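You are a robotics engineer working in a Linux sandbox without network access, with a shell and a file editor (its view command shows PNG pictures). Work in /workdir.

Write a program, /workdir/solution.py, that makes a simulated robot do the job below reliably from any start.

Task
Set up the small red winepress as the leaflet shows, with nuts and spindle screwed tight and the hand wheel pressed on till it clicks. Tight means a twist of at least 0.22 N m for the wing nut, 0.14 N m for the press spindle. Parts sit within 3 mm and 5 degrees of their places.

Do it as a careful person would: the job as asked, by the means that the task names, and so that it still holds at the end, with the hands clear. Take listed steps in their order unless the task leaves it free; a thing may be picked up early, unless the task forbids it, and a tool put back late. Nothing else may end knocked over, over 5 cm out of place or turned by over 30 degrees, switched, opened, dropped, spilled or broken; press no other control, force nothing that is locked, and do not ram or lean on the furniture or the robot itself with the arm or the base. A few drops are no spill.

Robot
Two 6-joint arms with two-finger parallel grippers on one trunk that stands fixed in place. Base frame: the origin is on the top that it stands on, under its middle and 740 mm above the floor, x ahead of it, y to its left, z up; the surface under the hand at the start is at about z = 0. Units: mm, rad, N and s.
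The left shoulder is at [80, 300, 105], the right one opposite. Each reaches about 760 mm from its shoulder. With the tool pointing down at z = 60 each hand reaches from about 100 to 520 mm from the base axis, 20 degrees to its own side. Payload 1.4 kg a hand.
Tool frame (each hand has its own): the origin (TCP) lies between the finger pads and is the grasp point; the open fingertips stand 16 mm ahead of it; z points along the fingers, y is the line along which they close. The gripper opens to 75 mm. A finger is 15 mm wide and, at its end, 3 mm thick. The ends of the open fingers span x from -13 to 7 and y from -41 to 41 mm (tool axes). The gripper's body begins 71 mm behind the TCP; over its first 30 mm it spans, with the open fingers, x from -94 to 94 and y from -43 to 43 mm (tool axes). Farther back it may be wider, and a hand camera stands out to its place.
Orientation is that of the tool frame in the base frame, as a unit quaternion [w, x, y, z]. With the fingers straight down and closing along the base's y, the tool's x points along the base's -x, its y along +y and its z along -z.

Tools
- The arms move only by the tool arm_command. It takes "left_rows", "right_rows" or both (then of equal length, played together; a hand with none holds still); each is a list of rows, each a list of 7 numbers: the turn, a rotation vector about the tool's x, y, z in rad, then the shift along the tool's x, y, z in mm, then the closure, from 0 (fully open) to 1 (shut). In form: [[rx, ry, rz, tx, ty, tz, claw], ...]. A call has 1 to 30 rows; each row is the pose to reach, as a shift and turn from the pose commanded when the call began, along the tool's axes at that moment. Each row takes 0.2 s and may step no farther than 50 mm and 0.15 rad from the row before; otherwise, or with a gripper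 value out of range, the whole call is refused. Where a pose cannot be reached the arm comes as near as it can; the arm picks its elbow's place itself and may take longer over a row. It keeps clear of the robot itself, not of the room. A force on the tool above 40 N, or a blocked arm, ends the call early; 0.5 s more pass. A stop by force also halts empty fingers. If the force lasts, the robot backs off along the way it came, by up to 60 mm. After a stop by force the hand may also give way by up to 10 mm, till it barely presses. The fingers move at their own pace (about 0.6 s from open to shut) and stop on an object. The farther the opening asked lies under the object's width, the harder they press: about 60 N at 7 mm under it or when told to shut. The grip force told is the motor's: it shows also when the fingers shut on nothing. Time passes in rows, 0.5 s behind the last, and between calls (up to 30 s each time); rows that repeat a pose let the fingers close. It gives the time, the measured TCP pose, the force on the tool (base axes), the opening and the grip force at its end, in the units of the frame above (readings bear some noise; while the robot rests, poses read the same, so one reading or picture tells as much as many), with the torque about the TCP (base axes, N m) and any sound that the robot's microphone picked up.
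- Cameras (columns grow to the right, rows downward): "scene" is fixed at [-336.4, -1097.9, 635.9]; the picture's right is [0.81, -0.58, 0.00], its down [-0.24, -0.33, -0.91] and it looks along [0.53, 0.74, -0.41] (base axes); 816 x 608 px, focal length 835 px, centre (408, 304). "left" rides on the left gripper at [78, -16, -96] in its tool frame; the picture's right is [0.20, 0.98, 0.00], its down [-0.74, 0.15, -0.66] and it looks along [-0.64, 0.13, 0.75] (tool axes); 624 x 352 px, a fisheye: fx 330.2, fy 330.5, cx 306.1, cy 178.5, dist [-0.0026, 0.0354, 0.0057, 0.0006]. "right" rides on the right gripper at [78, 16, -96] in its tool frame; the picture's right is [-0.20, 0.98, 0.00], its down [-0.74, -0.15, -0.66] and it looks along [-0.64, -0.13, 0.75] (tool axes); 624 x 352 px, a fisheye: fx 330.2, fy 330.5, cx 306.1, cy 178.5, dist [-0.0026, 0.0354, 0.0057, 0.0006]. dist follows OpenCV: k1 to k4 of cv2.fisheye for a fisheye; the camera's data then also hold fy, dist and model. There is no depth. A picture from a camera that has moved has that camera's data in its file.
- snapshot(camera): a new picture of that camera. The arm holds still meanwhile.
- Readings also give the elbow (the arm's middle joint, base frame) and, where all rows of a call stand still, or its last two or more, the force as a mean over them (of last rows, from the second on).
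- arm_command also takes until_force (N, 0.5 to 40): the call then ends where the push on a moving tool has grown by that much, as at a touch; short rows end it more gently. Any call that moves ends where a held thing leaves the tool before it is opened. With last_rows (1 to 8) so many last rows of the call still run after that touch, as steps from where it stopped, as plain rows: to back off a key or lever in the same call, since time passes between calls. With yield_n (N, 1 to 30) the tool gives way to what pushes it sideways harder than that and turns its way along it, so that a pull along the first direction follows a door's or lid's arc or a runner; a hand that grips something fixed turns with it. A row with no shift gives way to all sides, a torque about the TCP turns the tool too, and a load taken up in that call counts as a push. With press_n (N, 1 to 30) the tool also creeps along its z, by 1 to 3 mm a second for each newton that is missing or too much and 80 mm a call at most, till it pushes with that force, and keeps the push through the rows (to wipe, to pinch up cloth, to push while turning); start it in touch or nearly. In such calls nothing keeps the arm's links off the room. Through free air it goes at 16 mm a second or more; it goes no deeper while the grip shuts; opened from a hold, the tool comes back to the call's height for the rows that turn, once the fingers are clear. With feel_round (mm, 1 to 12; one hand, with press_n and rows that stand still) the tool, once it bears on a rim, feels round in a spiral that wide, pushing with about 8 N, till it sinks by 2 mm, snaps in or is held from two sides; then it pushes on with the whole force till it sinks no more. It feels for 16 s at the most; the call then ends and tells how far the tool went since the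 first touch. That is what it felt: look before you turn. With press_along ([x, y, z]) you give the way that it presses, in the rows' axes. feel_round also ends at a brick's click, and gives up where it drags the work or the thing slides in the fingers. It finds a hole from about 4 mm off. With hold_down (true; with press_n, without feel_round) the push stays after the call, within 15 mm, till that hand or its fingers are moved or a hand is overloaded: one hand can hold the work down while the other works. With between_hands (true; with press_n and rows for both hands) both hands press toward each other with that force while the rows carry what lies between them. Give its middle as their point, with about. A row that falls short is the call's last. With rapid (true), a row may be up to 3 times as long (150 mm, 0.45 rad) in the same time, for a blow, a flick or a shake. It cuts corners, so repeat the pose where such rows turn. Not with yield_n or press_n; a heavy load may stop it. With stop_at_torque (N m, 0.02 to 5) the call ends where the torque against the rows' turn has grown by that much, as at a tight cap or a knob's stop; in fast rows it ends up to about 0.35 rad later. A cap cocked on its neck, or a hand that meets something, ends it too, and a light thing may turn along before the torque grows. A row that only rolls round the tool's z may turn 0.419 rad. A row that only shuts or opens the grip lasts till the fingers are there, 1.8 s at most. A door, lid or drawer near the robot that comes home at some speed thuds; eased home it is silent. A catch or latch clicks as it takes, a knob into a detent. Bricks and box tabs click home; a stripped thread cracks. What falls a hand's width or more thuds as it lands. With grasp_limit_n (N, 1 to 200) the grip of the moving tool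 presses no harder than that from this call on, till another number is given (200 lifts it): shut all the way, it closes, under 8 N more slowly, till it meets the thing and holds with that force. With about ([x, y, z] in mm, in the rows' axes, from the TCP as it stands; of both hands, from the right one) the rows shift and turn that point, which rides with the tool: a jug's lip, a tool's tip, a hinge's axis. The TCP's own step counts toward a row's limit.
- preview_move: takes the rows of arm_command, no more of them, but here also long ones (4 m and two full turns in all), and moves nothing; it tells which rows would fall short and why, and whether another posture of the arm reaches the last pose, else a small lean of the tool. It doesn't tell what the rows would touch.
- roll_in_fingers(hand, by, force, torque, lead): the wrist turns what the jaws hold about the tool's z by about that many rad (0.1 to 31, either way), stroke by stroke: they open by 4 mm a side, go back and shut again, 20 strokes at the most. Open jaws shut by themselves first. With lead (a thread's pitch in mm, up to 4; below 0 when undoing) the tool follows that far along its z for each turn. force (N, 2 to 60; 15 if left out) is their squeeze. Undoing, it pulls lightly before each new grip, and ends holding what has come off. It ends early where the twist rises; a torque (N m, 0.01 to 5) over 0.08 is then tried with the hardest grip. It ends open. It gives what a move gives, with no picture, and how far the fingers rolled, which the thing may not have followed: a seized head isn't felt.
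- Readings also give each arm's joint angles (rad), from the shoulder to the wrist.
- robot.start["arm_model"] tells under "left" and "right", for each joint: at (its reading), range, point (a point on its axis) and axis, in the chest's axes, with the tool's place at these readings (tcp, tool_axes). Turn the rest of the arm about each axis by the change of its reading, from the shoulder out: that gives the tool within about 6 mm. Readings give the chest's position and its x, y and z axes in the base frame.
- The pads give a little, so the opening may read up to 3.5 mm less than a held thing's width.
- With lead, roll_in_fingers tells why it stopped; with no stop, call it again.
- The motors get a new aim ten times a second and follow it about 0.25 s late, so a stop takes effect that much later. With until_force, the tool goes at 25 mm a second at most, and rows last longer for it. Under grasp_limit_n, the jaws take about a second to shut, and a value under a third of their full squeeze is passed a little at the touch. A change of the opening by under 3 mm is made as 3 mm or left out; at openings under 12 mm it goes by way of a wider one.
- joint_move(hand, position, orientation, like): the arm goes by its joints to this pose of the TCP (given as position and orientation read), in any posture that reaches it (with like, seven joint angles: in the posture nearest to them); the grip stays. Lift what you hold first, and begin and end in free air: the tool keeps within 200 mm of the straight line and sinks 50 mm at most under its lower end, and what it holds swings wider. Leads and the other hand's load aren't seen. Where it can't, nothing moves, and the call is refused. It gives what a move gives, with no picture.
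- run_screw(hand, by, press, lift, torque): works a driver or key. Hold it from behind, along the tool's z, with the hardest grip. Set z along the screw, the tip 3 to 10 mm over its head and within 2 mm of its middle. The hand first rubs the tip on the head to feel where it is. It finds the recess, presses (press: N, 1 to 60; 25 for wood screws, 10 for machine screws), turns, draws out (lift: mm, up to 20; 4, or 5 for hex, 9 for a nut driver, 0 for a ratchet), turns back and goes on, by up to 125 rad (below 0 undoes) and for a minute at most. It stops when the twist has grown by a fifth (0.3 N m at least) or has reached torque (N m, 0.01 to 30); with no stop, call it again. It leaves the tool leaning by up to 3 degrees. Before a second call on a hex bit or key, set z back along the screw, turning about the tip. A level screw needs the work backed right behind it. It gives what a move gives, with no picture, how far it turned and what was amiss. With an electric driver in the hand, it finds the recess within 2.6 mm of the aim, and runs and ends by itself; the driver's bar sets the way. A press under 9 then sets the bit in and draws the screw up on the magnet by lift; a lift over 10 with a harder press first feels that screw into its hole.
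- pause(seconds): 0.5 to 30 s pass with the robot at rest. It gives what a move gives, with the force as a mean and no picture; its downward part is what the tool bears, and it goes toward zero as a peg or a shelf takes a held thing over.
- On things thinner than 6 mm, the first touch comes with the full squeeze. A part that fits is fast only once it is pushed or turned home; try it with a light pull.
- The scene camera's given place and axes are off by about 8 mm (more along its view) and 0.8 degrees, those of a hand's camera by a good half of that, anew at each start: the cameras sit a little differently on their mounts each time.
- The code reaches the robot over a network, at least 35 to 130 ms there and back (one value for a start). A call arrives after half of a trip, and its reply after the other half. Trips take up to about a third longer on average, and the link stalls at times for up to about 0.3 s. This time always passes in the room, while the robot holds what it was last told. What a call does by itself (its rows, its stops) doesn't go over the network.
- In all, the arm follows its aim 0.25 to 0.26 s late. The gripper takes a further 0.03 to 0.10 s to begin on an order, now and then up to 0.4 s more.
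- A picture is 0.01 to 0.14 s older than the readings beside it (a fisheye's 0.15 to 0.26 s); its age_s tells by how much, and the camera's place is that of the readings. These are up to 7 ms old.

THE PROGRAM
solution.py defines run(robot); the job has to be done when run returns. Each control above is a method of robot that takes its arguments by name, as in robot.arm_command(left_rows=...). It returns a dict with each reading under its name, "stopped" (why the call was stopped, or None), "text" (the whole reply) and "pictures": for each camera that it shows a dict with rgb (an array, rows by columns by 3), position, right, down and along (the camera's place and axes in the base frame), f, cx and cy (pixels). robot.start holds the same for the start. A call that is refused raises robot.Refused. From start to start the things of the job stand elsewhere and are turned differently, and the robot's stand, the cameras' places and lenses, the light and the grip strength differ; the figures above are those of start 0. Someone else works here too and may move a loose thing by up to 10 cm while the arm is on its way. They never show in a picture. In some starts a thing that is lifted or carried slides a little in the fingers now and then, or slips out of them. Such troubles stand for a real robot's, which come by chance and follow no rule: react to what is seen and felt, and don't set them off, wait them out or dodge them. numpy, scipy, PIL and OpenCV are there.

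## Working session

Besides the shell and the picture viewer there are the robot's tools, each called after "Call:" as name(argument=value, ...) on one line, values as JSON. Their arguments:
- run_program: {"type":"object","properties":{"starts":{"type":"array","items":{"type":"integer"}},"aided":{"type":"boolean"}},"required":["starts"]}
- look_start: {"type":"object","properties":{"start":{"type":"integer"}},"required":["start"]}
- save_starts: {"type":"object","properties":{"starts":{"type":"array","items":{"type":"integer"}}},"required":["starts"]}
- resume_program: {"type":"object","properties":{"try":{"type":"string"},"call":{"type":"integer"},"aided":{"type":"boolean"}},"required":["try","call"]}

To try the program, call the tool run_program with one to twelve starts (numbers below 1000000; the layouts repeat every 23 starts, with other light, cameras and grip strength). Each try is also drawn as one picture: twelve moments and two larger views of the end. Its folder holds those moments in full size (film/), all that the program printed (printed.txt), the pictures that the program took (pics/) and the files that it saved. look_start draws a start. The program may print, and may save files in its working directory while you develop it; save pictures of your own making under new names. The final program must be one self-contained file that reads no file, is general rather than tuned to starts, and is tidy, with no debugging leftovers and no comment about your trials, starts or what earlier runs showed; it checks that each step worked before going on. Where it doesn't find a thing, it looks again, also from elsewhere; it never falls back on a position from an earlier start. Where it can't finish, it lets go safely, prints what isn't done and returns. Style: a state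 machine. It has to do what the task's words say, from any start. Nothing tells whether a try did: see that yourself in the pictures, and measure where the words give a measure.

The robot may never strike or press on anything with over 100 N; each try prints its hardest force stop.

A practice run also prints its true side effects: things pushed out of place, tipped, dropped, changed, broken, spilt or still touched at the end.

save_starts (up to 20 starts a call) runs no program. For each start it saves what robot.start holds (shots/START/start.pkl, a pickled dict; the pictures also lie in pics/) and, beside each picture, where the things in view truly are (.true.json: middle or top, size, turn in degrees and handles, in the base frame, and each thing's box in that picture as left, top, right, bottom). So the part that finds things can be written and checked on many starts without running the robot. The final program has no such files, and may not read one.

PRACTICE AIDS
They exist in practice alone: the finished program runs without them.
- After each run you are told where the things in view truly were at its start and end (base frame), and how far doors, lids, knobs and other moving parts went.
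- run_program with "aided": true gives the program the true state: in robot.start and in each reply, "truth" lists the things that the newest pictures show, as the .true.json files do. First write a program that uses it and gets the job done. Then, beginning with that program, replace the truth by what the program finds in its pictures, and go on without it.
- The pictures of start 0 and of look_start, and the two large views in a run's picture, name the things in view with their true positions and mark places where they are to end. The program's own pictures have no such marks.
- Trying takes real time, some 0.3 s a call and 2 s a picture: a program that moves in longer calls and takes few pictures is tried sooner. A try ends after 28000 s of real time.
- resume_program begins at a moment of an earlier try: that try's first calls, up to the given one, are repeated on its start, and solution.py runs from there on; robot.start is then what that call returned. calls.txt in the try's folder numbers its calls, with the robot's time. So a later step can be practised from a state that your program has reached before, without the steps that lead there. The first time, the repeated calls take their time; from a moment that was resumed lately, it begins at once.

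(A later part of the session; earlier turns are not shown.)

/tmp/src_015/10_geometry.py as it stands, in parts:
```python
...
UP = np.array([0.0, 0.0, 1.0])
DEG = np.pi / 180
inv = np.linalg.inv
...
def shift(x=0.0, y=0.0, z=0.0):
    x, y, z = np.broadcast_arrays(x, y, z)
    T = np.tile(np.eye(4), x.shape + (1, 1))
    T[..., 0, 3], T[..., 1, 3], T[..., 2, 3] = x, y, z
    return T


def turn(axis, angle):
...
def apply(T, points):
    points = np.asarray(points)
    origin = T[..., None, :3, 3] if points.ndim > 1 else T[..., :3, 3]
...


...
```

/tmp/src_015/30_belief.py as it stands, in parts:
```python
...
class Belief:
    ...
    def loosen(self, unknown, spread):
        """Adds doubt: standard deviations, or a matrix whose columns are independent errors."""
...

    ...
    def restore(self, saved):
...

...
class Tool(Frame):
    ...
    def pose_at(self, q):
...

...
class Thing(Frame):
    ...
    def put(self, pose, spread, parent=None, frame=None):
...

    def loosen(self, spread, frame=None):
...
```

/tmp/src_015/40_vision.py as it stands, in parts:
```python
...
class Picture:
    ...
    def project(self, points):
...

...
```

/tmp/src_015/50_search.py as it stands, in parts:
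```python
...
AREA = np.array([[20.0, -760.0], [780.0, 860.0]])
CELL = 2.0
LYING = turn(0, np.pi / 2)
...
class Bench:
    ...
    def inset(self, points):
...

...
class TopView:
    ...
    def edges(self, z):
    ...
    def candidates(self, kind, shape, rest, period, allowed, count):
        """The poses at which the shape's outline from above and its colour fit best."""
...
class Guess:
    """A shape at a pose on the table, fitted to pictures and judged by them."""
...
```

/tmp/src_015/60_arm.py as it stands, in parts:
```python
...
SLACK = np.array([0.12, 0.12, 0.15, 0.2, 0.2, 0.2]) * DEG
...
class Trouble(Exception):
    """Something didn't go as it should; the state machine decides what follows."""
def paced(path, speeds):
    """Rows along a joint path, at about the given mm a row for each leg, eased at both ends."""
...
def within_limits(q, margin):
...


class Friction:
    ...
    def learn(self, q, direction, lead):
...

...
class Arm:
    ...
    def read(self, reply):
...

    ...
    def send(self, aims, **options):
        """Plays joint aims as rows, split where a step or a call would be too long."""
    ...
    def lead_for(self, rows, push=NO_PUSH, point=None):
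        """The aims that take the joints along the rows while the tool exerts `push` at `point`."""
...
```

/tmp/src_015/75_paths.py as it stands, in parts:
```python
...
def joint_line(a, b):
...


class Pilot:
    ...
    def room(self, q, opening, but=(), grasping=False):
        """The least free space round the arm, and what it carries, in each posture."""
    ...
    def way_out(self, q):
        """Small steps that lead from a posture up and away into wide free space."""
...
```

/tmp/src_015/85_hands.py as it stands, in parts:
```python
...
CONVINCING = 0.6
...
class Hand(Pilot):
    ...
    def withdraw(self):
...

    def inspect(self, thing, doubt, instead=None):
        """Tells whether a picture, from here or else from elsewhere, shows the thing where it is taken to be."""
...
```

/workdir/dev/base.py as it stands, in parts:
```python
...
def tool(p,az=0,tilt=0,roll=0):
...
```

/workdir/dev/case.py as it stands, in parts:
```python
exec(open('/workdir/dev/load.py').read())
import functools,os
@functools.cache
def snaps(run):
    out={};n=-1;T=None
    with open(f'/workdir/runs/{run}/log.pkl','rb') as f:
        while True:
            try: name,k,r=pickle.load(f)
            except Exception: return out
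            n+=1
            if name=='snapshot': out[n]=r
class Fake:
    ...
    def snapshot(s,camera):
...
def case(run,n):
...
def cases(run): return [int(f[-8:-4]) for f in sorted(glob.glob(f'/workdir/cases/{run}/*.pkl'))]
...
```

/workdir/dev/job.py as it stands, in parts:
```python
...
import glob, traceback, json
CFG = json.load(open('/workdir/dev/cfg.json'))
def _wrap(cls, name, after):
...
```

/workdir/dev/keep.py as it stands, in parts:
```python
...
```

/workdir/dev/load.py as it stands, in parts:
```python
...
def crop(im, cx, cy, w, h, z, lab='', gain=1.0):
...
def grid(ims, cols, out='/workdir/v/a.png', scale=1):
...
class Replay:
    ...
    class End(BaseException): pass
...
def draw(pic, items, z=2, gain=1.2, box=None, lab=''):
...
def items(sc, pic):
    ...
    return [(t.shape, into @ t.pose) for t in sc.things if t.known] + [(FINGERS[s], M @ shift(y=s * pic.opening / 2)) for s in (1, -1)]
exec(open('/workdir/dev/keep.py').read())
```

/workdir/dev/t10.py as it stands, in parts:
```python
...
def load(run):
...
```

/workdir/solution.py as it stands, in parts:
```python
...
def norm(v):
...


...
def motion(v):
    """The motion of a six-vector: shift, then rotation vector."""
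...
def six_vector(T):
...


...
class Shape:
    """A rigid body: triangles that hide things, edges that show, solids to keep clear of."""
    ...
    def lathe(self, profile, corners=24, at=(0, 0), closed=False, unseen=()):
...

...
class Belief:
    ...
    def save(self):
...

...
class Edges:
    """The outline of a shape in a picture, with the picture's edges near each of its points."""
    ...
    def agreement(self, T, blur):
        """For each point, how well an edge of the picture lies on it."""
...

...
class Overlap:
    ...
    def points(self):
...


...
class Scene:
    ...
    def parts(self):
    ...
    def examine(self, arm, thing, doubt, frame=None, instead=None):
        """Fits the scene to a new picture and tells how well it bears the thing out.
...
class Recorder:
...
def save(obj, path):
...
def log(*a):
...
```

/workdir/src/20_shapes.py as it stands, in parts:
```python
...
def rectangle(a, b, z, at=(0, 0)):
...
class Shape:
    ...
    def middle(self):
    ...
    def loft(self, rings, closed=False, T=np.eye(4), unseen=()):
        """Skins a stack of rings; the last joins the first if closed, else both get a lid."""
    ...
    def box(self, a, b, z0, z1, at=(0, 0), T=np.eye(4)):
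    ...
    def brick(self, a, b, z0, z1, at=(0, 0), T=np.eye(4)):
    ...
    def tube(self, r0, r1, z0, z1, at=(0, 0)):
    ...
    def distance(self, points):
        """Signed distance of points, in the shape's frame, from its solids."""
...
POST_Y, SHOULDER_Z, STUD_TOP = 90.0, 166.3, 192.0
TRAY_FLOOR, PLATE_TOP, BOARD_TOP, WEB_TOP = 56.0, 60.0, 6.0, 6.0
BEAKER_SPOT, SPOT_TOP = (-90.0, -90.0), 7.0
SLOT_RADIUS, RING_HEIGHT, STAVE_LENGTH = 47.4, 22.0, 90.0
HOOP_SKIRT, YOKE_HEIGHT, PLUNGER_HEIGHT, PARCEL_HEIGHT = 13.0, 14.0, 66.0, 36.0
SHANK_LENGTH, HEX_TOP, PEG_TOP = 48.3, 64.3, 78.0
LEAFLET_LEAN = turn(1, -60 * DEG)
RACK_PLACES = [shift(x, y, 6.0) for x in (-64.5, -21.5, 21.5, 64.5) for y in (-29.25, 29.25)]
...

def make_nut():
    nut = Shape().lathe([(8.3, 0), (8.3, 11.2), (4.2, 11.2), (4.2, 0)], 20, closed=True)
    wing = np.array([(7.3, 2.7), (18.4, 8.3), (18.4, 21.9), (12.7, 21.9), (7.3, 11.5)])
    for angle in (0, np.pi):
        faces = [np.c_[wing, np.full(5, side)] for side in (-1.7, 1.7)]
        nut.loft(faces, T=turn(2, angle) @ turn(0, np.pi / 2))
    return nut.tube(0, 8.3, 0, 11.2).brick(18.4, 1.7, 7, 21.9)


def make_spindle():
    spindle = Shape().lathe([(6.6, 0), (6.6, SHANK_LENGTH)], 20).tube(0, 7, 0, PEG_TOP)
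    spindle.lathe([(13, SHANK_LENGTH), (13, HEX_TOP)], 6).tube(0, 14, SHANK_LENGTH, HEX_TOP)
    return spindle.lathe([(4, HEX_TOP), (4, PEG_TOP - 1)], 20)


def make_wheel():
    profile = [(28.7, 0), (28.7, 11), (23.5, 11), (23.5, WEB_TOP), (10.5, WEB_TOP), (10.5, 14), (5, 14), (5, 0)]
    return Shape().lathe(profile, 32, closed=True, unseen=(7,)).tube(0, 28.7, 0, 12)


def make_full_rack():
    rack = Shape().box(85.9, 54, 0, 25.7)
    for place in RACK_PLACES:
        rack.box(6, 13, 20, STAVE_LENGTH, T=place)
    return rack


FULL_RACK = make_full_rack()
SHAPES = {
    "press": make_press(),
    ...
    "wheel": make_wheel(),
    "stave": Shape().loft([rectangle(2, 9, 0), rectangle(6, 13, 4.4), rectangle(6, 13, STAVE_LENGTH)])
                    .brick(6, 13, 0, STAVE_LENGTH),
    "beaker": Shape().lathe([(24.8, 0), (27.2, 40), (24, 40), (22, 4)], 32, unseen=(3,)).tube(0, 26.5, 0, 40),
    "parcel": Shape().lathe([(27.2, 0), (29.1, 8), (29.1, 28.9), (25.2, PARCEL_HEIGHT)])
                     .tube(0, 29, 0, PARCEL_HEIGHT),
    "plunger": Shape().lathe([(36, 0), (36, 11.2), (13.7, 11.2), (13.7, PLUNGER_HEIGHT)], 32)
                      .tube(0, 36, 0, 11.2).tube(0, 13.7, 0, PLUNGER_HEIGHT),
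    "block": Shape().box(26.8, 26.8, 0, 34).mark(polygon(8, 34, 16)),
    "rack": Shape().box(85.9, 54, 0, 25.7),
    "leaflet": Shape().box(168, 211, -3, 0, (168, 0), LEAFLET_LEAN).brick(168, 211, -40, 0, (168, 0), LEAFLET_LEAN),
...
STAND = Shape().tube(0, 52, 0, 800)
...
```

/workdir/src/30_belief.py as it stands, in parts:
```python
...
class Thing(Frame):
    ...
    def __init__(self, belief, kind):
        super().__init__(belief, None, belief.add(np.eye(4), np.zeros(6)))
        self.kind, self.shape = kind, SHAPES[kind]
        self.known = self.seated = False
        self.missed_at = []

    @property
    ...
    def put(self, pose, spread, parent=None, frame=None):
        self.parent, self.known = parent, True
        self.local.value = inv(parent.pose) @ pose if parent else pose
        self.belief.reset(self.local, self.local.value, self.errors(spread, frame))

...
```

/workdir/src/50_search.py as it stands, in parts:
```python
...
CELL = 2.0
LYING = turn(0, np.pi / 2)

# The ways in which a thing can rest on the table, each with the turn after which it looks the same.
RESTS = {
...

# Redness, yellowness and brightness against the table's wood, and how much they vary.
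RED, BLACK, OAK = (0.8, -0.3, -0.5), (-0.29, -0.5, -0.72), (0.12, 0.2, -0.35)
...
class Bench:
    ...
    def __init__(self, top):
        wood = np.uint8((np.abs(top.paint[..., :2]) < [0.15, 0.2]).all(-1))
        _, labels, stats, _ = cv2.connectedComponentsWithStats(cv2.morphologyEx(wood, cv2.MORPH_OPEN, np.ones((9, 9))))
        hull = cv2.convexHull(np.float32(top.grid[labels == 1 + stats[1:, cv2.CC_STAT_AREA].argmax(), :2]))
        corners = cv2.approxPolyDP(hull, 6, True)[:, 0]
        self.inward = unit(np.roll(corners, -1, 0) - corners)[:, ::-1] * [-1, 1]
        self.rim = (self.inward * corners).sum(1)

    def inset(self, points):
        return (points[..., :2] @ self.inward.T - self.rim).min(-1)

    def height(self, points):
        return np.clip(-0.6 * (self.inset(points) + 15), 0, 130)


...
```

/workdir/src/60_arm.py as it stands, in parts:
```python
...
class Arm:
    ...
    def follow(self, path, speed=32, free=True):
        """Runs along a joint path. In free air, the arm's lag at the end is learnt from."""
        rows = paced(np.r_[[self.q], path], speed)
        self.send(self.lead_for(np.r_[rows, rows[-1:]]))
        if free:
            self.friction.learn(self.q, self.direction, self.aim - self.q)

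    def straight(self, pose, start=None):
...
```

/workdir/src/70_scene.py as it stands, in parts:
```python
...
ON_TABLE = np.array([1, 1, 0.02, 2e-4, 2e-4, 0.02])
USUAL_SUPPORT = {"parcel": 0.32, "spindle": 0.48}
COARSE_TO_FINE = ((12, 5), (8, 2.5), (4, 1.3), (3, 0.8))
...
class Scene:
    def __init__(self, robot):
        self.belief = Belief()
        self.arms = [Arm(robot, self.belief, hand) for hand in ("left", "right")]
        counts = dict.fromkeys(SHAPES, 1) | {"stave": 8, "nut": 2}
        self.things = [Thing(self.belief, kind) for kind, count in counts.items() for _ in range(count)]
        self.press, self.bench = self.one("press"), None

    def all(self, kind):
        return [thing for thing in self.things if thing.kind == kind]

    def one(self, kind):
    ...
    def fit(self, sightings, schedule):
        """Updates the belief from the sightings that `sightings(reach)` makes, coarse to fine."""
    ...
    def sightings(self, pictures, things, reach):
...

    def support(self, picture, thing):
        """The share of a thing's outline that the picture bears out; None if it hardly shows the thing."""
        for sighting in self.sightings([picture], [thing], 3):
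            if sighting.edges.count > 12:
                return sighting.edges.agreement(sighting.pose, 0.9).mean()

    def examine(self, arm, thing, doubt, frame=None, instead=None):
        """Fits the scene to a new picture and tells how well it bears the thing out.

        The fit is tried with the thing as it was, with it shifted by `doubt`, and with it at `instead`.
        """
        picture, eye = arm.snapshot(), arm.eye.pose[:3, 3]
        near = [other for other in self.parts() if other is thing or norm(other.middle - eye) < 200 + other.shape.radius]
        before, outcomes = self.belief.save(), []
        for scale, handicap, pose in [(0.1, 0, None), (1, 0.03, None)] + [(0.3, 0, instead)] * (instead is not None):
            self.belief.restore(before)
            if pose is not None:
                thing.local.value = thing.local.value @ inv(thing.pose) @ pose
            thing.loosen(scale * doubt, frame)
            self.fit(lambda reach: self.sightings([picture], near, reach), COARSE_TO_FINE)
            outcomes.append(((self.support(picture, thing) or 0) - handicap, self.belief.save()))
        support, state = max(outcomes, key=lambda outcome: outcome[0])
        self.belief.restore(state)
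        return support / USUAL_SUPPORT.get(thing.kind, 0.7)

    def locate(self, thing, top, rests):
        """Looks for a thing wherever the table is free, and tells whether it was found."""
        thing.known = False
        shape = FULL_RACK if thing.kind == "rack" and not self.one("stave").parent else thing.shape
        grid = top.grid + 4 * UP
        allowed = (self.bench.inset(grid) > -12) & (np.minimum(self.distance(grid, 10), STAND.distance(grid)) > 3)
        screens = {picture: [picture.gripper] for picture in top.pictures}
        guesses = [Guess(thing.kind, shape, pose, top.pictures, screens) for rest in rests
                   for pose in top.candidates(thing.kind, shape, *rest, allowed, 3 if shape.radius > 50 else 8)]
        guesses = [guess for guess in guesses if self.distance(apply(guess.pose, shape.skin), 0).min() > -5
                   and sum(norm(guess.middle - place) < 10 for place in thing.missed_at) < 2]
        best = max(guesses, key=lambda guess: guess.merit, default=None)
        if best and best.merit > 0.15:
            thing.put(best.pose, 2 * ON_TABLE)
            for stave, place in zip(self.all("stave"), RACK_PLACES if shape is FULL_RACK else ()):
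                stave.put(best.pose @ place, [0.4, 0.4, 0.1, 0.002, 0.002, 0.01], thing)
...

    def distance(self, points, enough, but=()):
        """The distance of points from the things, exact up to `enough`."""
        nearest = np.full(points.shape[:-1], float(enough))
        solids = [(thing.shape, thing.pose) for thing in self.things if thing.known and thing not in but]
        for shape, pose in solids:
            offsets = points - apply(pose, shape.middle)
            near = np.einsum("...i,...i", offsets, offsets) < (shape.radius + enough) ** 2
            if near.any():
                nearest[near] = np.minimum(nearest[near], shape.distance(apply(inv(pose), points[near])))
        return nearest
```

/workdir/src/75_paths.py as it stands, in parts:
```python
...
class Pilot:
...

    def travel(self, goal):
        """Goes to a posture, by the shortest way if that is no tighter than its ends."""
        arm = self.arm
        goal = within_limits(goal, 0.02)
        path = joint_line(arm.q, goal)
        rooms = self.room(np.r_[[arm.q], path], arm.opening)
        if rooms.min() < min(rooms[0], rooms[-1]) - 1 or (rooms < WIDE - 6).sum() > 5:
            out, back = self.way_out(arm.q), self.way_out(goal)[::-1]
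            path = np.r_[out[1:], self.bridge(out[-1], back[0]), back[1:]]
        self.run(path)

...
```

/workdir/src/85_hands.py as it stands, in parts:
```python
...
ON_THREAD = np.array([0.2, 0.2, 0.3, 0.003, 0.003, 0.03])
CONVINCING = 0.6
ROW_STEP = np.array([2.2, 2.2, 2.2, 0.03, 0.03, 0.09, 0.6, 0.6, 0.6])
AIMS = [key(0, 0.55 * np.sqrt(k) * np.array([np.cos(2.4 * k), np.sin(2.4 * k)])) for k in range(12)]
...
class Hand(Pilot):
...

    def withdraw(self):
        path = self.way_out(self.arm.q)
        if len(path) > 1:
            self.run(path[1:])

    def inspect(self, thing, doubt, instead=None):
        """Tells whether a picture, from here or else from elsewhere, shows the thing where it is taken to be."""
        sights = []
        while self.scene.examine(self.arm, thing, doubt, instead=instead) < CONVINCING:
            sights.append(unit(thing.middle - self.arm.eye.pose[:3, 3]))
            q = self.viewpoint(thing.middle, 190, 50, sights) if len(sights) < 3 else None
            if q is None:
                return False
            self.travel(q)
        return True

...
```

View /workdir/v/a.png

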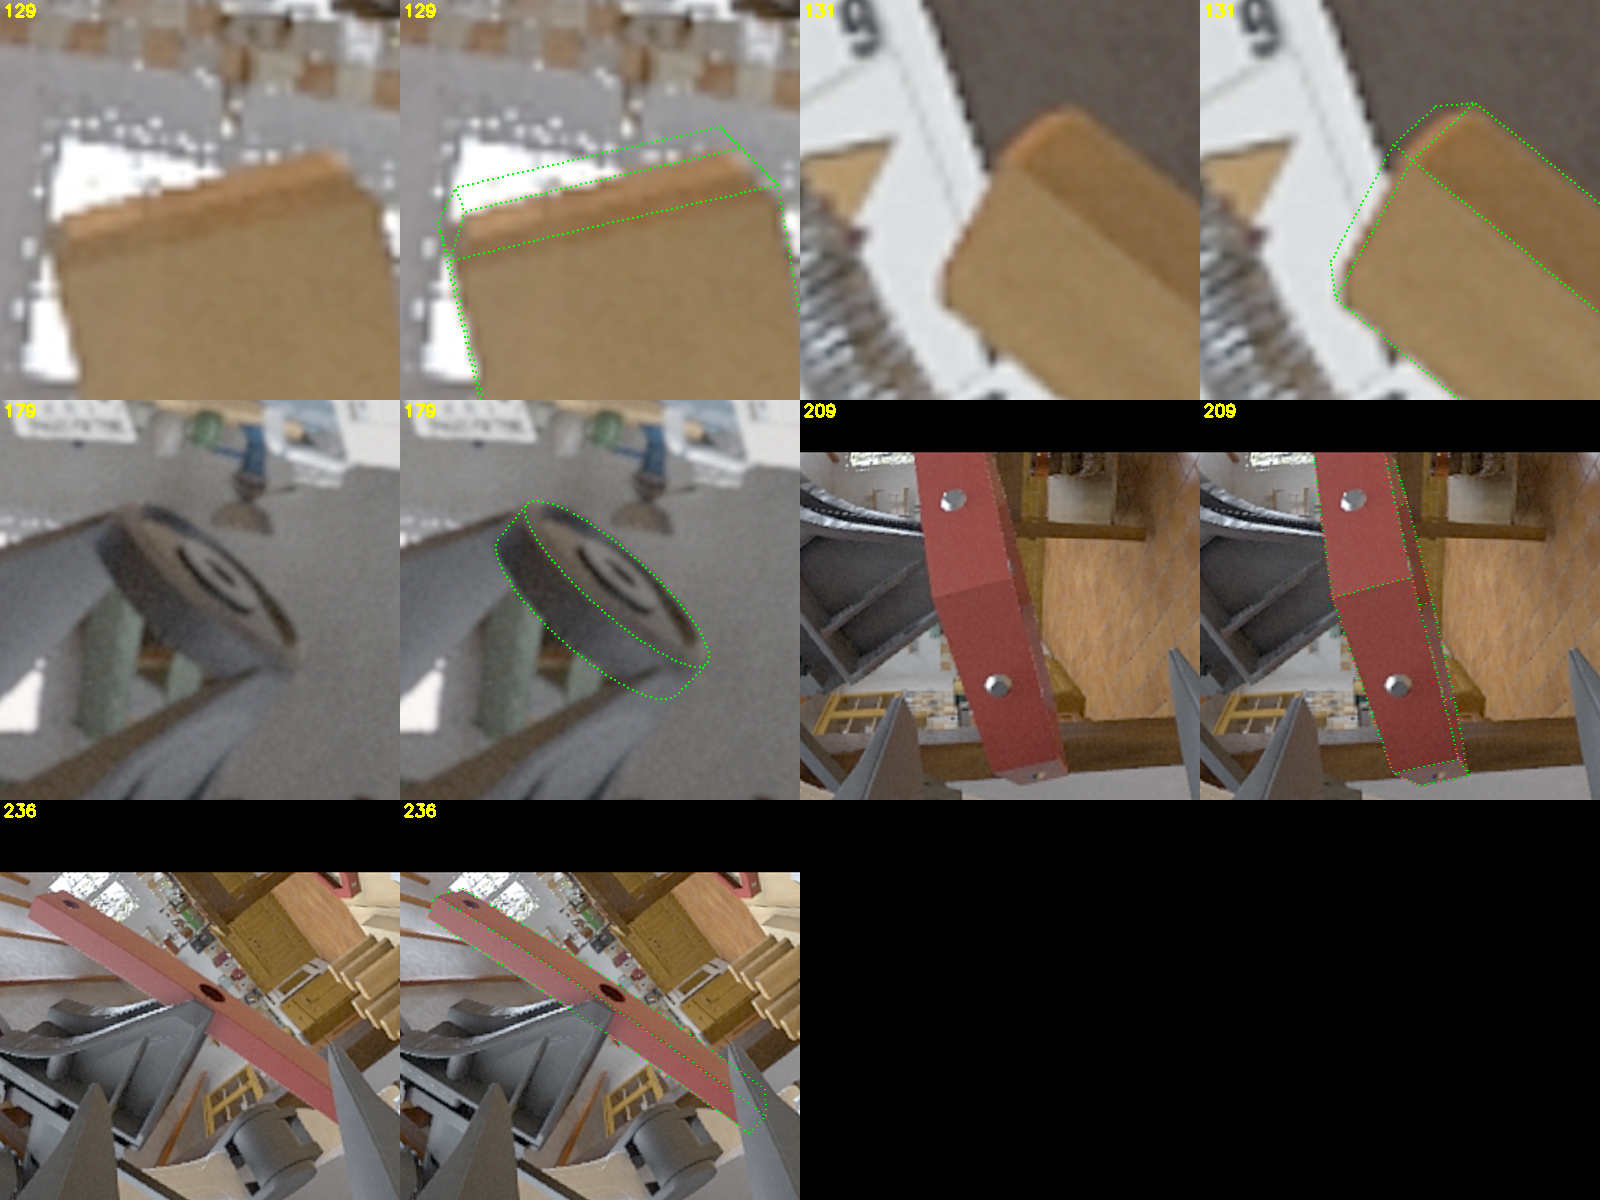

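```bash
cd /workdir && export OMP_NUM_THREADS=1 OPENBLAS_NUM_THREADS=1 && python3 - <<'E'
exec(open('/workdir/dev/case.py').read())
S=snaps('016_start21'); ims=[]
for n,c,w in ((170,(325,125),190),(175,(325,125),190),(179,None,130),(181,None,130)):
    r=Fake(S[n-114]).snapshot(0)['pictures']; p=list(r.values())[0]
    if c is None:
        sc,h=restore(f'/workdir/runs/016_start21/ck/peek{n:04d}.pkl',Fake(S[n-114])); arm=[a for a in sc.arms if a.hand==h][0]; th=sc.one('wheel'); pp=arm.snapshot(); c=pp.project(apply(inv(pp.eye.pose),th.middle))
    ims.append(crop(p['rgb'],*c,w,w,380/w,n,2.0))
grid(ims,4)
E
```

```text
(no output)
```

View /workdir/v/a.png

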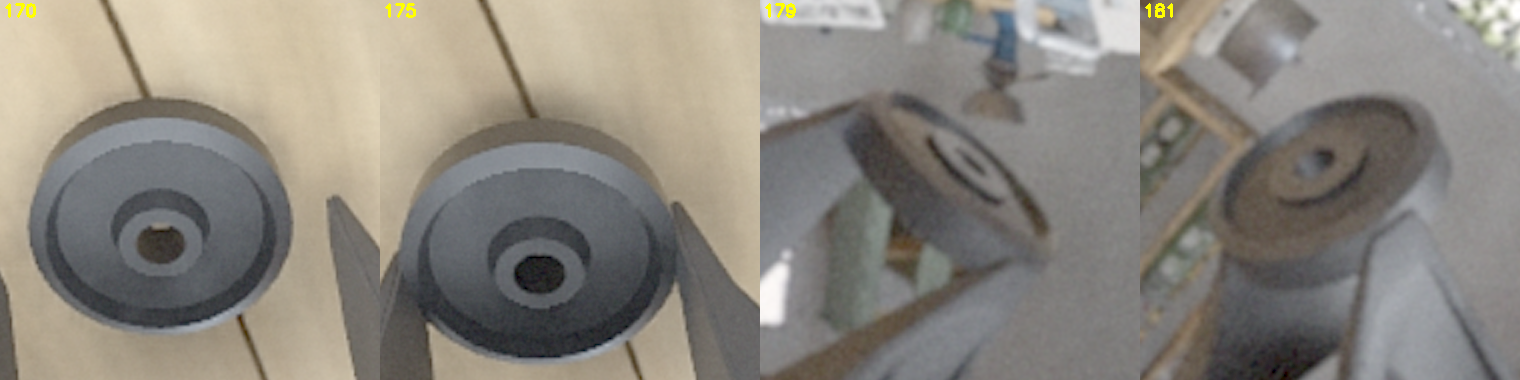

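```bash
cd /workdir && export OMP_NUM_THREADS=1 OPENBLAS_NUM_THREADS=1 && df -h /workdir | tail -1 && du -sh runs cases && cp dev/cfg.json runs/016_start21/cfg.json && sed -i "s|^CFG = json.load(open('/workdir/dev/cfg.json'))|CFG = json.load(open(os.environ.get('CFG', '/workdir/dev/cfg.json'))); json.dump(CFG, open('cfg.json', 'w'))|" dev/job.py && cat > dev/u4.py <<'E'
# replays a run with ITS OWN program and dumps every examine case: u4.py RUN [first last]
import sys,os,pickle,glob,types,numpy as np,cv2
RUN=sys.argv[1]; LO,HI=(int(a) for a in (sys.argv[2:4] or (0,99999)))
os.makedirs(f'/tmp/replay/{RUN}',exist_ok=True); os.chdir(f'/tmp/replay/{RUN}'); os.environ['CFG']=f'/workdir/runs/{RUN}/cfg.json'
exec(compile(open(f'/workdir/runs/{RUN}/solution.py').read(),'sol','exec'))
L=open('/workdir/dev/load.py').read().split('\n'); exec('\n'.join(L[:1]+L[2:-1]).replace("exec(open('/workdir/dev/keep.py').read())",''))
os.makedirs(f'/workdir/cases/{RUN}',exist_ok=True); overlay=lambda *a:None
Recorder.put=lambda s,name,k,r:setattr(s,'last',0)
ex=Scene.examine; _dr=dev_run
def dev_run(job,state):
    globals()['JOB']=job; return _dr(job,state)
def e(s,arm,thing,doubt,frame=None,instead=None,**k):
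    for a in s.arms: a.reply={k:v for k,v in a.reply.items() if k not in('pictures','truth')}
    if REC.n+1>HI: raise Replay.End('done')
    if REC.n+1>=LO: save((JOB,s.arms.index(arm),thing,doubt,frame,instead,sys._getframe(1).f_code.co_name),f'/workdir/cases/{RUN}/{REC.n+1:04d}.pkl')
    return ex(s,arm,thing,doubt,frame,*([] if instead is None else [instead]),**k)
Scene.examine=e
try: run(Replay(RUN))
except Replay.End as x: print('end',x)
E
python3 - <<'E'
s=open('/workdir/dev/case.py').read()
s=s.replace("out={};n=-1;T=None","out={};n=-1+first(run);T=None").replace("@functools.cache\ndef snaps","""def first(run):
    import json
    st=pickle.load(open(f'/workdir/runs/{run}/log.pkl','rb'))[2]
    return 0 if st.get('t',1)<0.5 else int(json.load(open(f'/workdir/runs/{run}/cfg.json'))['resume'][run.split('start')[1]][-8:-4])
@functools.cache
def snaps""")
open('/workdir/dev/case.py','w').write(s)
E
python3 dev/u4.py 016_start21; ls cases/016_start21 | wc -l
cat > dev/refine.py <<'E'
exec(open('/workdir/dev/case.py').read())
from scipy.optimize import least_squares
def gather(kind,runs,most=24,ok=lambda c:True):
    out=[]
    for run in runs:
        for n in cases(run):
            c=case(run,n)
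            if c.thing.kind!=kind or not ok(c) or any(a.held and a is not c.arm for a in c.sc.arms): continue
            out.append(c)
    out=[out[k] for k in np.unique(np.linspace(0,len(out)-1,most).astype(int))]; res=[]
    for c in out:
        sup=c.sc.examine(c.arm,c.thing,c.doubt,c.frame); pic=c.arm.snapshot(); into=inv(pic.eye.pose)
        scr=[pic.gripper]+[apply(into@t.pose,t.shape.triangles) for t in c.sc.parts() if t is not c.thing and norm(t.middle-c.thing.middle)<250]
        if sup>0.5: res.append([pic,into@c.thing.pose,scr,c.n,into@c.thing.pose])
    return res
def refine(data,make,p0,sd=2.0,rounds=4,pose_sd=(2,2,2,.02,.02,.02)):
    p0=np.array(p0,float); p=p0.copy()
    for it in range(rounds):
        sh=make(*p); obs=[]; sup=[]; blur=(2.5,1.6,1.1,1.0)[min(it,3)]
        for pic,T,scr,n,T0 in data:
            e=Edges(pic,sh,T,scr,5); E=sh.ends; d=E[:,1]-E[:,0]
            t=(((e.points[:,None]-E[:,0])*d).sum(-1)/((d*d).sum(-1)+1e-9)).clip(0,1); idx=norm(E[:,0]+t[...,None]*d-e.points[:,None]).argmin(1); t=t[np.arange(len(idx)),idx]
            w=e.trust*np.exp(-.5*(e.found/blur)**2); b=w.argmax(1); ar=np.arange(len(b)); obs.append((e,idx,t,e.found[ar,b],e.trust[ar,b]*(w[ar,b]>.05))); sup.append(e.agreement(T,.9).mean())
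        print(it,'sup',np.mean(sup).round(3),np.min(sup).round(2),p)
        def res(x):
            E0=make(*x[:len(p)]).ends; out=[(x[:len(p)]-p0)/sd]
            for (pic,T,_,_,T0),dx,(e,idx,t,f,w) in zip(data,x[len(p):].reshape(-1,6),obs):
                U=T@motion(dx*[1,1,1,.02,.02,.02]); out.append(six_vector(inv(T0)@U)/pose_sd); E=E0[idx]; P=E[:,0]+t[:,None]*(E[:,1]-E[:,0])
                r=((pic.project(apply(U,P))-e.uv)*e.across).sum(1)-f; out.append(np.arcsinh(r/.5)*.5*w)
            return np.concatenate(out)
        x=least_squares(res,np.r_[p,np.zeros(6*len(data))],max_nfev=4).x; p=x[:len(p)]
        for d,dx in zip(data,x[len(p):].reshape(-1,6)): d[1]=d[1]@motion(dx*[1,1,1,.02,.02,.02])
    print('final',p,'mean pose change',np.mean([six_vector(inv(d[4])@d[1]) for d in data],0)*[1,1,1,57,57,57]); return p
def show(data,sh,k=4,w=200):
    ims=[]
    for pic,T,scr,n,_ in [data[i] for i in np.linspace(0,len(data)-1,k).astype(int)]:
        u,v=pic.project(apply(T,sh.middle)); ims.append(draw(pic,[(sh,T)],380/w,gain=1.7,box=(u-w/2,v-w/2,w,w),lab=n))
    grid(ims,4)
E
cat > dev/w8.py <<'E'
exec(open('/workdir/dev/refine.py').read())
def wheel(R,z0,top,ri,web,rh,hub,hole): return Shape().lathe([(R,z0),(R,top),(ri,top),(ri,web),(rh,web),(rh,hub),(hole,hub),(hole,0)],32,closed=True,unseen=(7,))
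d=gather('wheel',['016_start21']); p=refine(d,wheel,[28.7,0,11,23.5,6,9.5,14,4.5],sd=np.array([.3,2,2,2,2,2,.3,2]),rounds=6); show(d,wheel(*p))
E
python3 dev/w8.py
```

```text
/dev/vda        252G  2.8G   79G   4% /
1.1G	runs
88M	cases
43
0 sup 0.477 0.4 [28.7  0.  11.  23.5  6.   9.5 14.   4.5]
1 sup 0.638 0.59 [28.89  1.66 11.62 23.51  7.42  9.07 13.9   5.25]
2 sup 0.645 0.6 [28.89  1.69 11.61 23.39  7.82  9.02 13.89  5.28]
3 sup 0.651 0.6 [28.89  1.68 11.65 23.37  7.95  8.98 13.89  5.28]
4 sup 0.65 0.6 [28.89  1.69 11.64 23.33  8.07  8.96 13.89  5.29]
5 sup 0.65 0.6 [28.89  1.69 11.64 23.34  8.06  8.96 13.89  5.28]
final [28.89  1.68 11.64 23.33  8.07  8.96 13.89  5.28] mean pose change [ 0.09 -0.09 -0.12  0.3   0.    0.04]
```

View /workdir/v/a.png

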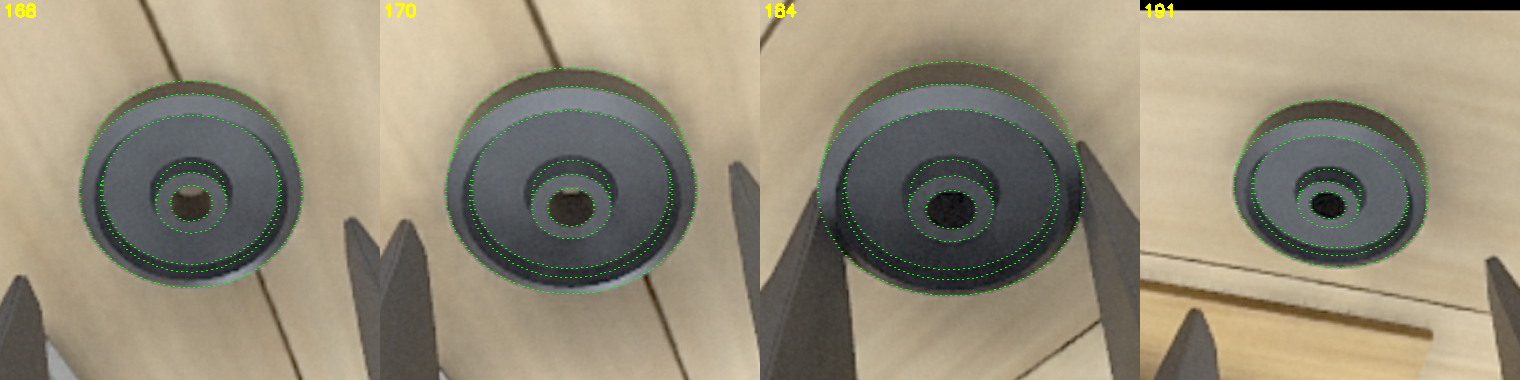

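```bash
cd /workdir && export OMP_NUM_THREADS=1 OPENBLAS_NUM_THREADS=1 && cat > dev/w9.py <<'E'
exec(open('/workdir/dev/refine.py').read())
R=['015_start0','015_start21','015_start2','016_start21']
ok=lambda c:not(c.run=='015_start2' and c.n>220) and not (c.run=='015_start21' and c.n>935)
def wheel(R,z0,t1,ri,t2,rb,web,hb,rh,hub,hole): return Shape().lathe([(R,z0),(R,t1),(ri,t2),(rb,web),(hb,web),(rh,hub),(hole,hub),(hole,0)],32,closed=True,unseen=(7,))
def nut(R,H,r,a,b,c,d,e,f,t):
    nut = Shape().lathe([(R, 0), (R, H), (r, H), (r, 0)], 20, closed=True)
    wing = np.array([(7.3, a), (b, c), (b, d), (e, d), (7.3, f)])
    for angle in (0, np.pi): nut.loft([np.c_[wing, np.full(5, side)] for side in (-t, t)], T=turn(2, angle) @ turn(0, np.pi / 2))
    return nut
def spindle(r,L,h,H,rp,top):
    return Shape().lathe([(r, 0), (r, L)], 20).lathe([(h, L), (h, H)], 6).lathe([(rp, H), (rp, top)], 20)
J={'wheel':(wheel,[28.9,1.7,11.3,24.8,12,23,8,10.3,9,14,5.3],[.3]+[2]*8+[.3,2]),
 'nut':(nut,[8.3,11.2,4.2,2.7,18.4,8.3,21.9,12.7,11.5,1.7],1.0),
 'spindle':(spindle,[6.6,48.3,13,64.3,4,77],1.0),
 'beaker':(lambda a,b,H,c:Shape().lathe([(a,0),(b,H),(c,H),(22,4)],32,unseen=(3,)),[24.8,27.2,40,24],[2,2,.3,2]),
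 'parcel':(lambda a,b,c,d,e,f:Shape().lathe([(a,0),(b,c),(d,e),(f,36)]),[27.2,29.1,8,29.1,28.9,25.2],2.0),
 'plunger':(lambda a,b,c,H:Shape().lathe([(a,0),(a,b),(c,b),(c,H)],32),[36,11.2,13.7,66],[1,1,1,.3]),
 'stave':(lambda a,b,c:Shape().loft([rectangle(a-2.4,b-2.4,0),rectangle(a,b,c),rectangle(a,b,90)]),[6,13,3],[.5,.5,3])}
for k in sys.argv[1:]:
    make,p0,sd=J[k]; print(k); d=gather(k,R,20,ok if k!='stave' else lambda c:ok(c) and c.who=='look_at_load' and c.thing.middle[2]<95); refine(d,make,p0,np.array(sd),rounds=4)
E
(python3 dev/w9.py wheel nut spindle stave > /tmp/a.txt &  python3 dev/w9.py beaker parcel plunger > /tmp/b.txt; wait); cat /tmp/a.txt /tmp/b.txt | grep -v "^[12] sup"
```

```text
wheel
0 sup 0.567 0.5 [28.9  1.7 11.3 24.8 12.  23.   8.  10.3  9.  14.   5.3]
3 sup 0.803 0.76 [28.98  1.87 11.79 24.94 13.86 23.03  8.82 10.92  9.   13.89  5.31]
final [28.98  1.88 11.8  24.93 13.85 23.03  8.83 10.93  9.   13.89  5.31] mean pose change [ 0.08 -0.09 -0.27  0.34 -0.01  0.06]
nut
0 sup 0.632 0.45 [ 8.3 11.2  4.2  2.7 18.4  8.3 21.9 12.7 11.5  1.7]
3 sup 0.661 0.46 [ 8.36 11.13  4.15  2.96 18.74  8.42 21.78 12.01 11.65  1.82]
final [ 8.36 11.12  4.16  2.96 18.75  8.42 21.76 12.02 11.65  1.83] mean pose change [-0.03 -0.02 -0.06  0.08 -0.06 -0.09]
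spindle
0 sup 0.568 0.49 [ 6.6 48.3 13.  64.3  4.  77. ]
3 sup 0.625 0.54 [ 6.89 48.09 12.95 64.26  4.02 77.02]
final [ 6.89 48.09 12.95 64.25  4.03 77.02] mean pose change [ 0.1  -0.11  0.16 -0.22 -0.12 -0.15]
stave
0 sup 0.707 0.53 [ 6. 13.  3.]
3 sup 0.767 0.62 [ 5.96 13.08  2.44]
final [ 5.96 13.08  2.45] mean pose change [ 0.68 -0.31  0.07 -0.19 -0.28  0.07]
beaker
0 sup 0.623 0.5 [24.8 27.2 40.  24. ]
3 sup 0.645 0.54 [25.46 27.1  39.89 24.05]
final [25.51 27.09 39.93 24.04] mean pose change [-0.09 -0.21  0.04 -0.25  0.03 -0.01]
parcel
0 sup 0.419 0.23 [27.2 29.1  8.  29.1 28.9 25.2]
3 sup 0.447 0.27 [25.62 28.98  7.65 29.34 28.31 25.42]
final [25.06 28.98  7.55 29.32 28.32 25.43] mean pose change [-0.02  0.14 -0.18  0.27 -0.03 -0.07]
plunger
0 sup 0.697 0.64 [36.  11.2 13.7 66. ]
3 sup 0.748 0.7 [36.73 10.25 13.92 65.53]
final [36.74 10.25 13.92 65.53] mean pose change [ 0.17 -0.86 -0.32  0.3  -0.12  0.14]
```

```bash
cd /workdir && cat > dev/ed.py <<'E'
def sub(f,a,b,n=1):
    f='/workdir/src/'+[x for x in __import__('os').listdir('/workdir/src') if x.startswith(str(f))][0]
    s=open(f).read(); assert s.count(a)>=1,(f,a); open(f,'w').write(s.replace(a,b,n))
def block(f,start,end,new):
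    f='/workdir/src/'+[x for x in __import__('os').listdir('/workdir/src') if x.startswith(str(f))][0]
    s=open(f).read(); i=s.index(start); j=s.index(end,i+1) if end else len(s); open(f,'w').write(s[:i]+new+s[j:])
E
python3 - <<'E'
exec(open('/workdir/dev/ed.py').read())
# shapes
sub(20,'BOARD_TOP, WEB_TOP = 56.0, 60.0, 6.0, 6.0','BOARD_TOP, WEB_TOP = 56.0, 60.0, 6.0, 9.0')
sub(20,'SHANK_LENGTH, HEX_TOP, PEG_TOP = 48.3, 64.3, 78.0','SHANK_LENGTH, HEX_TOP, PEG_TOP = 48.1, 64.2, 78.0')
block(20,'def make_nut():','SHAPES = {','''def make_nut():
    nut = Shape().lathe([(8.4, 0), (8.4, 11.1), (4.2, 11.1), (4.2, 0)], 20, closed=True)
    wing = np.array([(7.3, 3), (18.8, 8.4), (18.8, 21.8), (12, 21.8), (7.3, 11.6)])
    for angle in (0, np.pi):
        faces = [np.c_[wing, np.full(5, side)] for side in (-1.8, 1.8)]
        nut.loft(faces, T=turn(2, angle) @ turn(0, np.pi / 2))
    return nut.tube(0, 8.4, 0, 11.1).brick(18.8, 1.8, 7, 21.8)


def make_spindle():
    spindle = Shape().lathe([(6.9, 0), (6.9, SHANK_LENGTH)], 20).tube(0, 7, 0, PEG_TOP)
    spindle.lathe([(13, SHANK_LENGTH), (13, HEX_TOP)], 6).tube(0, 14, SHANK_LENGTH, HEX_TOP)
    return spindle.lathe([(4, HEX_TOP), (4, PEG_TOP - 1)], 20)


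def make_wheel():
    profile = [(29, 2), (29, 12), (25, 14), (23, WEB_TOP), (11, WEB_TOP), (9, 14), (5.3, 14), (5.3, 0)]
    return Shape().lathe(profile, 32, closed=True, unseen=(7,)).tube(0, 29, 0, 13)


def make_rack(stave_places=()):
    rack = Shape().box(85.9, 54, 0, 25.7)
    for place in stave_places:
        rack.box(6, 13, 20, STAVE_LENGTH, T=place)
    return rack


''')
sub(20,'rectangle(2, 9, 0), rectangle(6, 13, 4.4)','rectangle(3.6, 10.6, 0), rectangle(6, 13, 2.4)')
sub(20,'[(24.8, 0), (27.2, 40), (24, 40), (22, 4)]','[(25.5, 0), (27.1, 40), (24, 40), (22, 4)]')
sub(20,'[(27.2, 0), (29.1, 8), (29.1, 28.9), (25.2, PARCEL_HEIGHT)]','[(25.4, 0), (29.1, 7.6), (29.2, 28.4), (25.4, PARCEL_HEIGHT)]')
sub(20,'[(36, 0), (36, 11.2), (13.7, 11.2), (13.7, PLUNGER_HEIGHT)]','[(36.8, 0), (36.8, 10.3), (13.9, 10.3), (13.9, PLUNGER_HEIGHT)]')
sub(20,'.tube(0, 36, 0, 11.2).tube(0, 13.7, 0, PLUNGER_HEIGHT)','.tube(0, 36.8, 0, 10.3).tube(0, 13.9, 0, PLUNGER_HEIGHT)')
sub(20,'"rack": Shape().box(85.9, 54, 0, 25.7),','"rack": make_rack(),')
# belief
sub(30,'''        self.known = self.seated = False
        self.missed_at = []
''','''        self.found = self.seated = False
        self.missed_at = []

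    @property
    def known(self):
        return self.found and getattr(self.parent, "known", True)
''')
sub(30,'self.parent, self.known = parent, True','self.parent, self.found = parent, True')
# search
block(50,'# The ways in which a thing can rest','# Redness, yellowness','''LYING_NUT = shift(z=8.4) @ LYING @ shift(z=-11)
NUT_ROLL = 20

# The ways in which a thing can rest on the table, the usual one first, each with the turn after which
# it looks the same.
RESTS = {
    "press": [(np.eye(4), 2 * np.pi)],
    "ring": [(np.eye(4), np.pi / 4)],
    "hoop": [(np.eye(4), np.pi / 4)],
    "yoke": [(np.eye(4), np.pi)],
    "rack": [(np.eye(4), 2 * np.pi)],
    "block": [(np.eye(4), np.pi / 2)],
    "beaker": [(np.eye(4), 0)],
    "parcel": [(np.eye(4), 0)],
    "plunger": [(np.eye(4), 0)],
    "wheel": [(np.eye(4), 0)],
    "nut": [(LYING_NUT @ turn(2, roll * DEG), 2 * np.pi) for roll in (0, NUT_ROLL, -NUT_ROLL)]
           + [(np.eye(4), np.pi), (shift(z=6.8) @ turn(0, 122 * DEG) @ shift(z=-11), 2 * np.pi)],
    "spindle": [(shift(z=11.5) @ turn(0, 83 * DEG) @ shift(z=-39), 2 * np.pi)],
    "stave": [(np.eye(4), np.pi), (shift(z=6) @ turn(1, np.pi / 2) @ shift(z=-45), 2 * np.pi),
              (shift(z=13) @ LYING @ shift(z=-45), 2 * np.pi)],
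}

''')
sub(50,'LYING = turn(0, np.pi / 2)\n\n','LYING = turn(0, np.pi / 2)\n')
sub(50,'''        self.rim = (self.inward * corners).sum(1)
''','''        self.rim = (self.inward * corners).sum(1)
        self.gaps = CELL * cv2.distanceTransform(cv2.medianBlur(wood, 7), cv2.DIST_L2, 3)

    def bare(self, points):
        """How far points are from anything that isn't the colour of wood."""
        cells = ((points[..., :2] - AREA[0]) / CELL).astype(int).clip(0, np.array(self.gaps.shape) - 1)
        return self.gaps[cells[..., 0], cells[..., 1]]
''')
# arm
sub(60,'''        """Runs along a joint path. In free air, the arm's lag at the end is learnt from."""
        rows = paced(np.r_[[self.q], path], speed)
        self.send(self.lead_for(np.r_[rows, rows[-1:]]))
        if free:
            self.friction.learn(self.q, self.direction, self.aim - self.q)
''','''        """Runs along a joint path. In free air the arm has to arrive, and its lag is learnt from."""
        rows, aim_known = paced(np.r_[[self.q], path], speed), self.aim_known
        self.send(self.lead_for(np.r_[rows, rows[-1:]]))
        if free and norm((self.tool.pose_at(within_limits(rows[-1], 0.01)) - self.pose)[:3, 3]) > 24 - 10 * aim_known:
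            raise Trouble(f"the {self.hand} arm is held back")
        if free:
            self.friction.learn(self.q, self.direction, self.aim - self.q)
''')
# scene
sub(70,'''        self.press, self.bench = self.one("press"), None
''','''        self.press, self.bench = self.one("press"), None
        for stave, place in zip(self.all("stave"), RACK_PLACES):
            stave.put(place, [0.4, 0.4, 0.1, 0.002, 0.002, 0.01], self.one("rack"))
''')
block(70,'    def support(self, picture, thing):','    def distance(self, points, enough','''    def support(self, picture, thing):
        """How well the picture bears out a thing's outline, against what is usual; 0 if it hardly shows it."""
        for sighting in self.sightings([picture], [thing], 3):
            if sighting.edges.count > 12:
                return sighting.edges.agreement(sighting.pose, 0.9).mean() / USUAL_SUPPORT.get(thing.kind, 0.72)
        return 0.0

    def examine(self, arm, thing, doubt, frame=None, instead=None):
        """Fits the scene to a new picture and tells how well it bears the thing out.

        The fit is tried with the thing as it was, shifted by `doubt` and at `instead`; if none of these
        convinces, also with the arm farther off. A thing that no fit finds is left as it was.
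        """
        picture, eye = arm.snapshot(), arm.eye.pose[:3, 3]
        near = [other for other in self.parts() if other is thing or norm(other.middle - eye) < 200 + other.shape.radius]
        before = self.belief.save()

        def attempt(scale, handicap, pose=None, wide=False):
            self.belief.restore(before)
            if pose is not None:
                thing.local.value = thing.local.value @ inv(thing.pose) @ pose
            thing.loosen(scale * doubt, frame)
            self.belief.loosen(arm.tool.slack, 3 * SLACK * wide)
            self.fit(lambda reach: self.sightings([picture], near, reach), ((26, 10),) * wide + COARSE_TO_FINE)
            support = self.support(picture, thing)
            return support - handicap, support, self.belief.save()

        outcomes = [attempt(0.1, 0), attempt(1, 0.1)] + ([] if instead is None else [attempt(0.3, -0.03, instead)])
        if max(outcome[1] for outcome in outcomes) < CONVINCING + 0.15:
            outcomes += [attempt(0.1, 0.1, instead, True), attempt(1.5, 0.15, None, True)]
        _, support, state = max(outcomes, key=lambda outcome: outcome[0])
        self.belief.restore(state if support > DOUBTFUL else before)
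        if support <= DOUBTFUL:
            near = [other for other in near if other is not thing]
            self.fit(lambda reach: self.sightings([picture], near, reach), COARSE_TO_FINE)
        self.latest = picture
        return support

    def locate(self, thing, top, rests):
        """Looks for a thing wherever the table is free, and tells whether it was found."""
        thing.found = False
        staves = [stave.local.value for stave in self.all("stave") if stave.parent is thing and stave.found]
        shape = make_rack(staves) if thing.kind == "rack" else thing.shape
        grid = top.grid + 4 * UP
        allowed = (self.bench.inset(grid) > -12) & (np.minimum(self.distance(grid, 10), STAND.distance(grid)) > 3)
        screens = {picture: [picture.gripper] for picture in top.pictures}
        guesses = [Guess(thing.kind, shape, pose, top.pictures, screens) for rest in rests
                   for pose in top.candidates(thing.kind, shape, *rest, allowed, 3 if shape.radius > 50 else 8)]
        guesses = [guess for guess in guesses if self.distance(apply(guess.pose, shape.skin), 0).min() > -5
                   and sum(norm(guess.middle - place) < 10 for place in thing.missed_at) < 3]
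        best = max(guesses, key=lambda guess: guess.merit, default=None)
        if best and best.merit > 0.15:
            thing.put(best.pose, 2 * ON_TABLE)
        return thing.known

''')
sub(70,'self.press, self.bench = self.one("press"), None','self.press, self.bench, self.latest = self.one("press"), None, None')
sub(70,'USUAL_SUPPORT = {"parcel": 0.32, "spindle": 0.48}','USUAL_SUPPORT = {"parcel": 0.35, "spindle": 0.56, "beaker": 0.63, "nut": 0.66}\nCONVINCING, DOUBTFUL = 0.62, 0.45')
sub(85,'CONVINCING = 0.6\n','')
# paths
sub(75,'''        arm = self.arm
        goal = within_limits(goal, 0.02)
        path = joint_line(arm.q, goal)''','''        arm = self.arm
        goal = within_limits(goal, 0.02)
        if self.room(arm.q[None], arm.opening)[0] < 4:
            self.withdraw()
        path = joint_line(arm.q, goal)''')
sub(75,'''    def travel(self, goal):''','''    def withdraw(self):
        path = self.way_out(self.arm.q)
        if len(path) > 1:
            self.run(path[1:])

    def travel(self, goal):''')
block(85,'    def withdraw(self):','    def inspect(self','')
E
python3 - <<'E'
import numpy as np
# tipped nut: rests on hub rim (r 8.4,z 11.1) and wing edge (r 1.8,z 21.8)
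a=np.arctan2(6.6,10.7); print(90+np.degrees(a), 8.4*np.cos(a)+0.1*np.sin(a))
E
grep -E "^\[7[2-6]" runs/015_start21/dev.txt | grep -E "guided|lined|try_" | cut -c1-150;  grep -E "^\[6[6-8]" runs/015_start21/dev.txt | grep -E "guided|try_" | cut -c1-150
```

```text
121.66721642943618 7.201836210019682
[731]   lined (-1.0 1.1 12.9 | 0.3 0.4 0.1) want (0.0 0.0 14.5 | 0.0 0.0 0.0) F [-0.1  0.7  0.2]
[732]   guided (1.2 -0.5 8.1 | 0.2 -0.2 -45.1) want (0.0 0.0 8.0 | 0.0 0.0 -45.0) F [ 0.2 -1.8  1.9] open 37.1
[733]   guided (0.8 -1.8 8.4 | -0.0 -0.7 -90.1) want (0.0 0.0 6.5 | 0.0 0.0 -90.0) F [ 0.7 -0.9 -0.1] open 37.1
[733]   try_seat True [0. 0.]
[754]   lined (0.1 -0.2 14.6 | 0.1 0.0 -0.4) want (0.0 0.0 14.5 | 0.0 0.0 0.0) F [-0.3 -0.2  0. ]
[755]   guided (-0.4 -2.3 12.7 | 0.1 -1.0 -45.2) want (0.0 0.0 8.0 | 0.0 0.0 -45.0) F [ 0.7 -0.4  4.4] open 37.1
[755]   try_seat False [0. 0.]
[764]   lined (-2.6 1.1 14.6 | 0.1 0.0 0.1) want (-0.4 0.4 14.5 | 0.0 0.0 0.0) F [ 0.9 -0.5  1.3]
[765]   guided (-1.1 0.1 8.3 | -0.1 -0.2 -44.6) want (-0.4 0.4 8.0 | 0.0 0.0 -45.0) F [ 1.2 -1.4  1. ] open 37.1
[766]   guided (-0.4 -0.7 7.7 | 0.1 -0.6 -89.4) want (-0.4 0.4 6.5 | 0.0 0.0 -90.0) F [0.1 0.4 0.1] open 37.1
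[766]   try_seat True [-0.41  0.37]
[676]   guided (0.5 0.1 2.6 | 0.2 -0.6 -0.0) want (0.0 0.0 -1.0 | 0.0 0.0 0.0) F [ 1.2 -0.1  0.8] open 26.9
[676]   try_seat False [0. 0.]
[683]   guided (0.4 -0.7 1.9 | -0.2 -0.2 -0.0) want (0.0 0.0 -1.0 | 0.0 0.0 0.0) F [0.8 0.2 2.2] open 26.9
[683]   try_seat True [-0.  0.]
```

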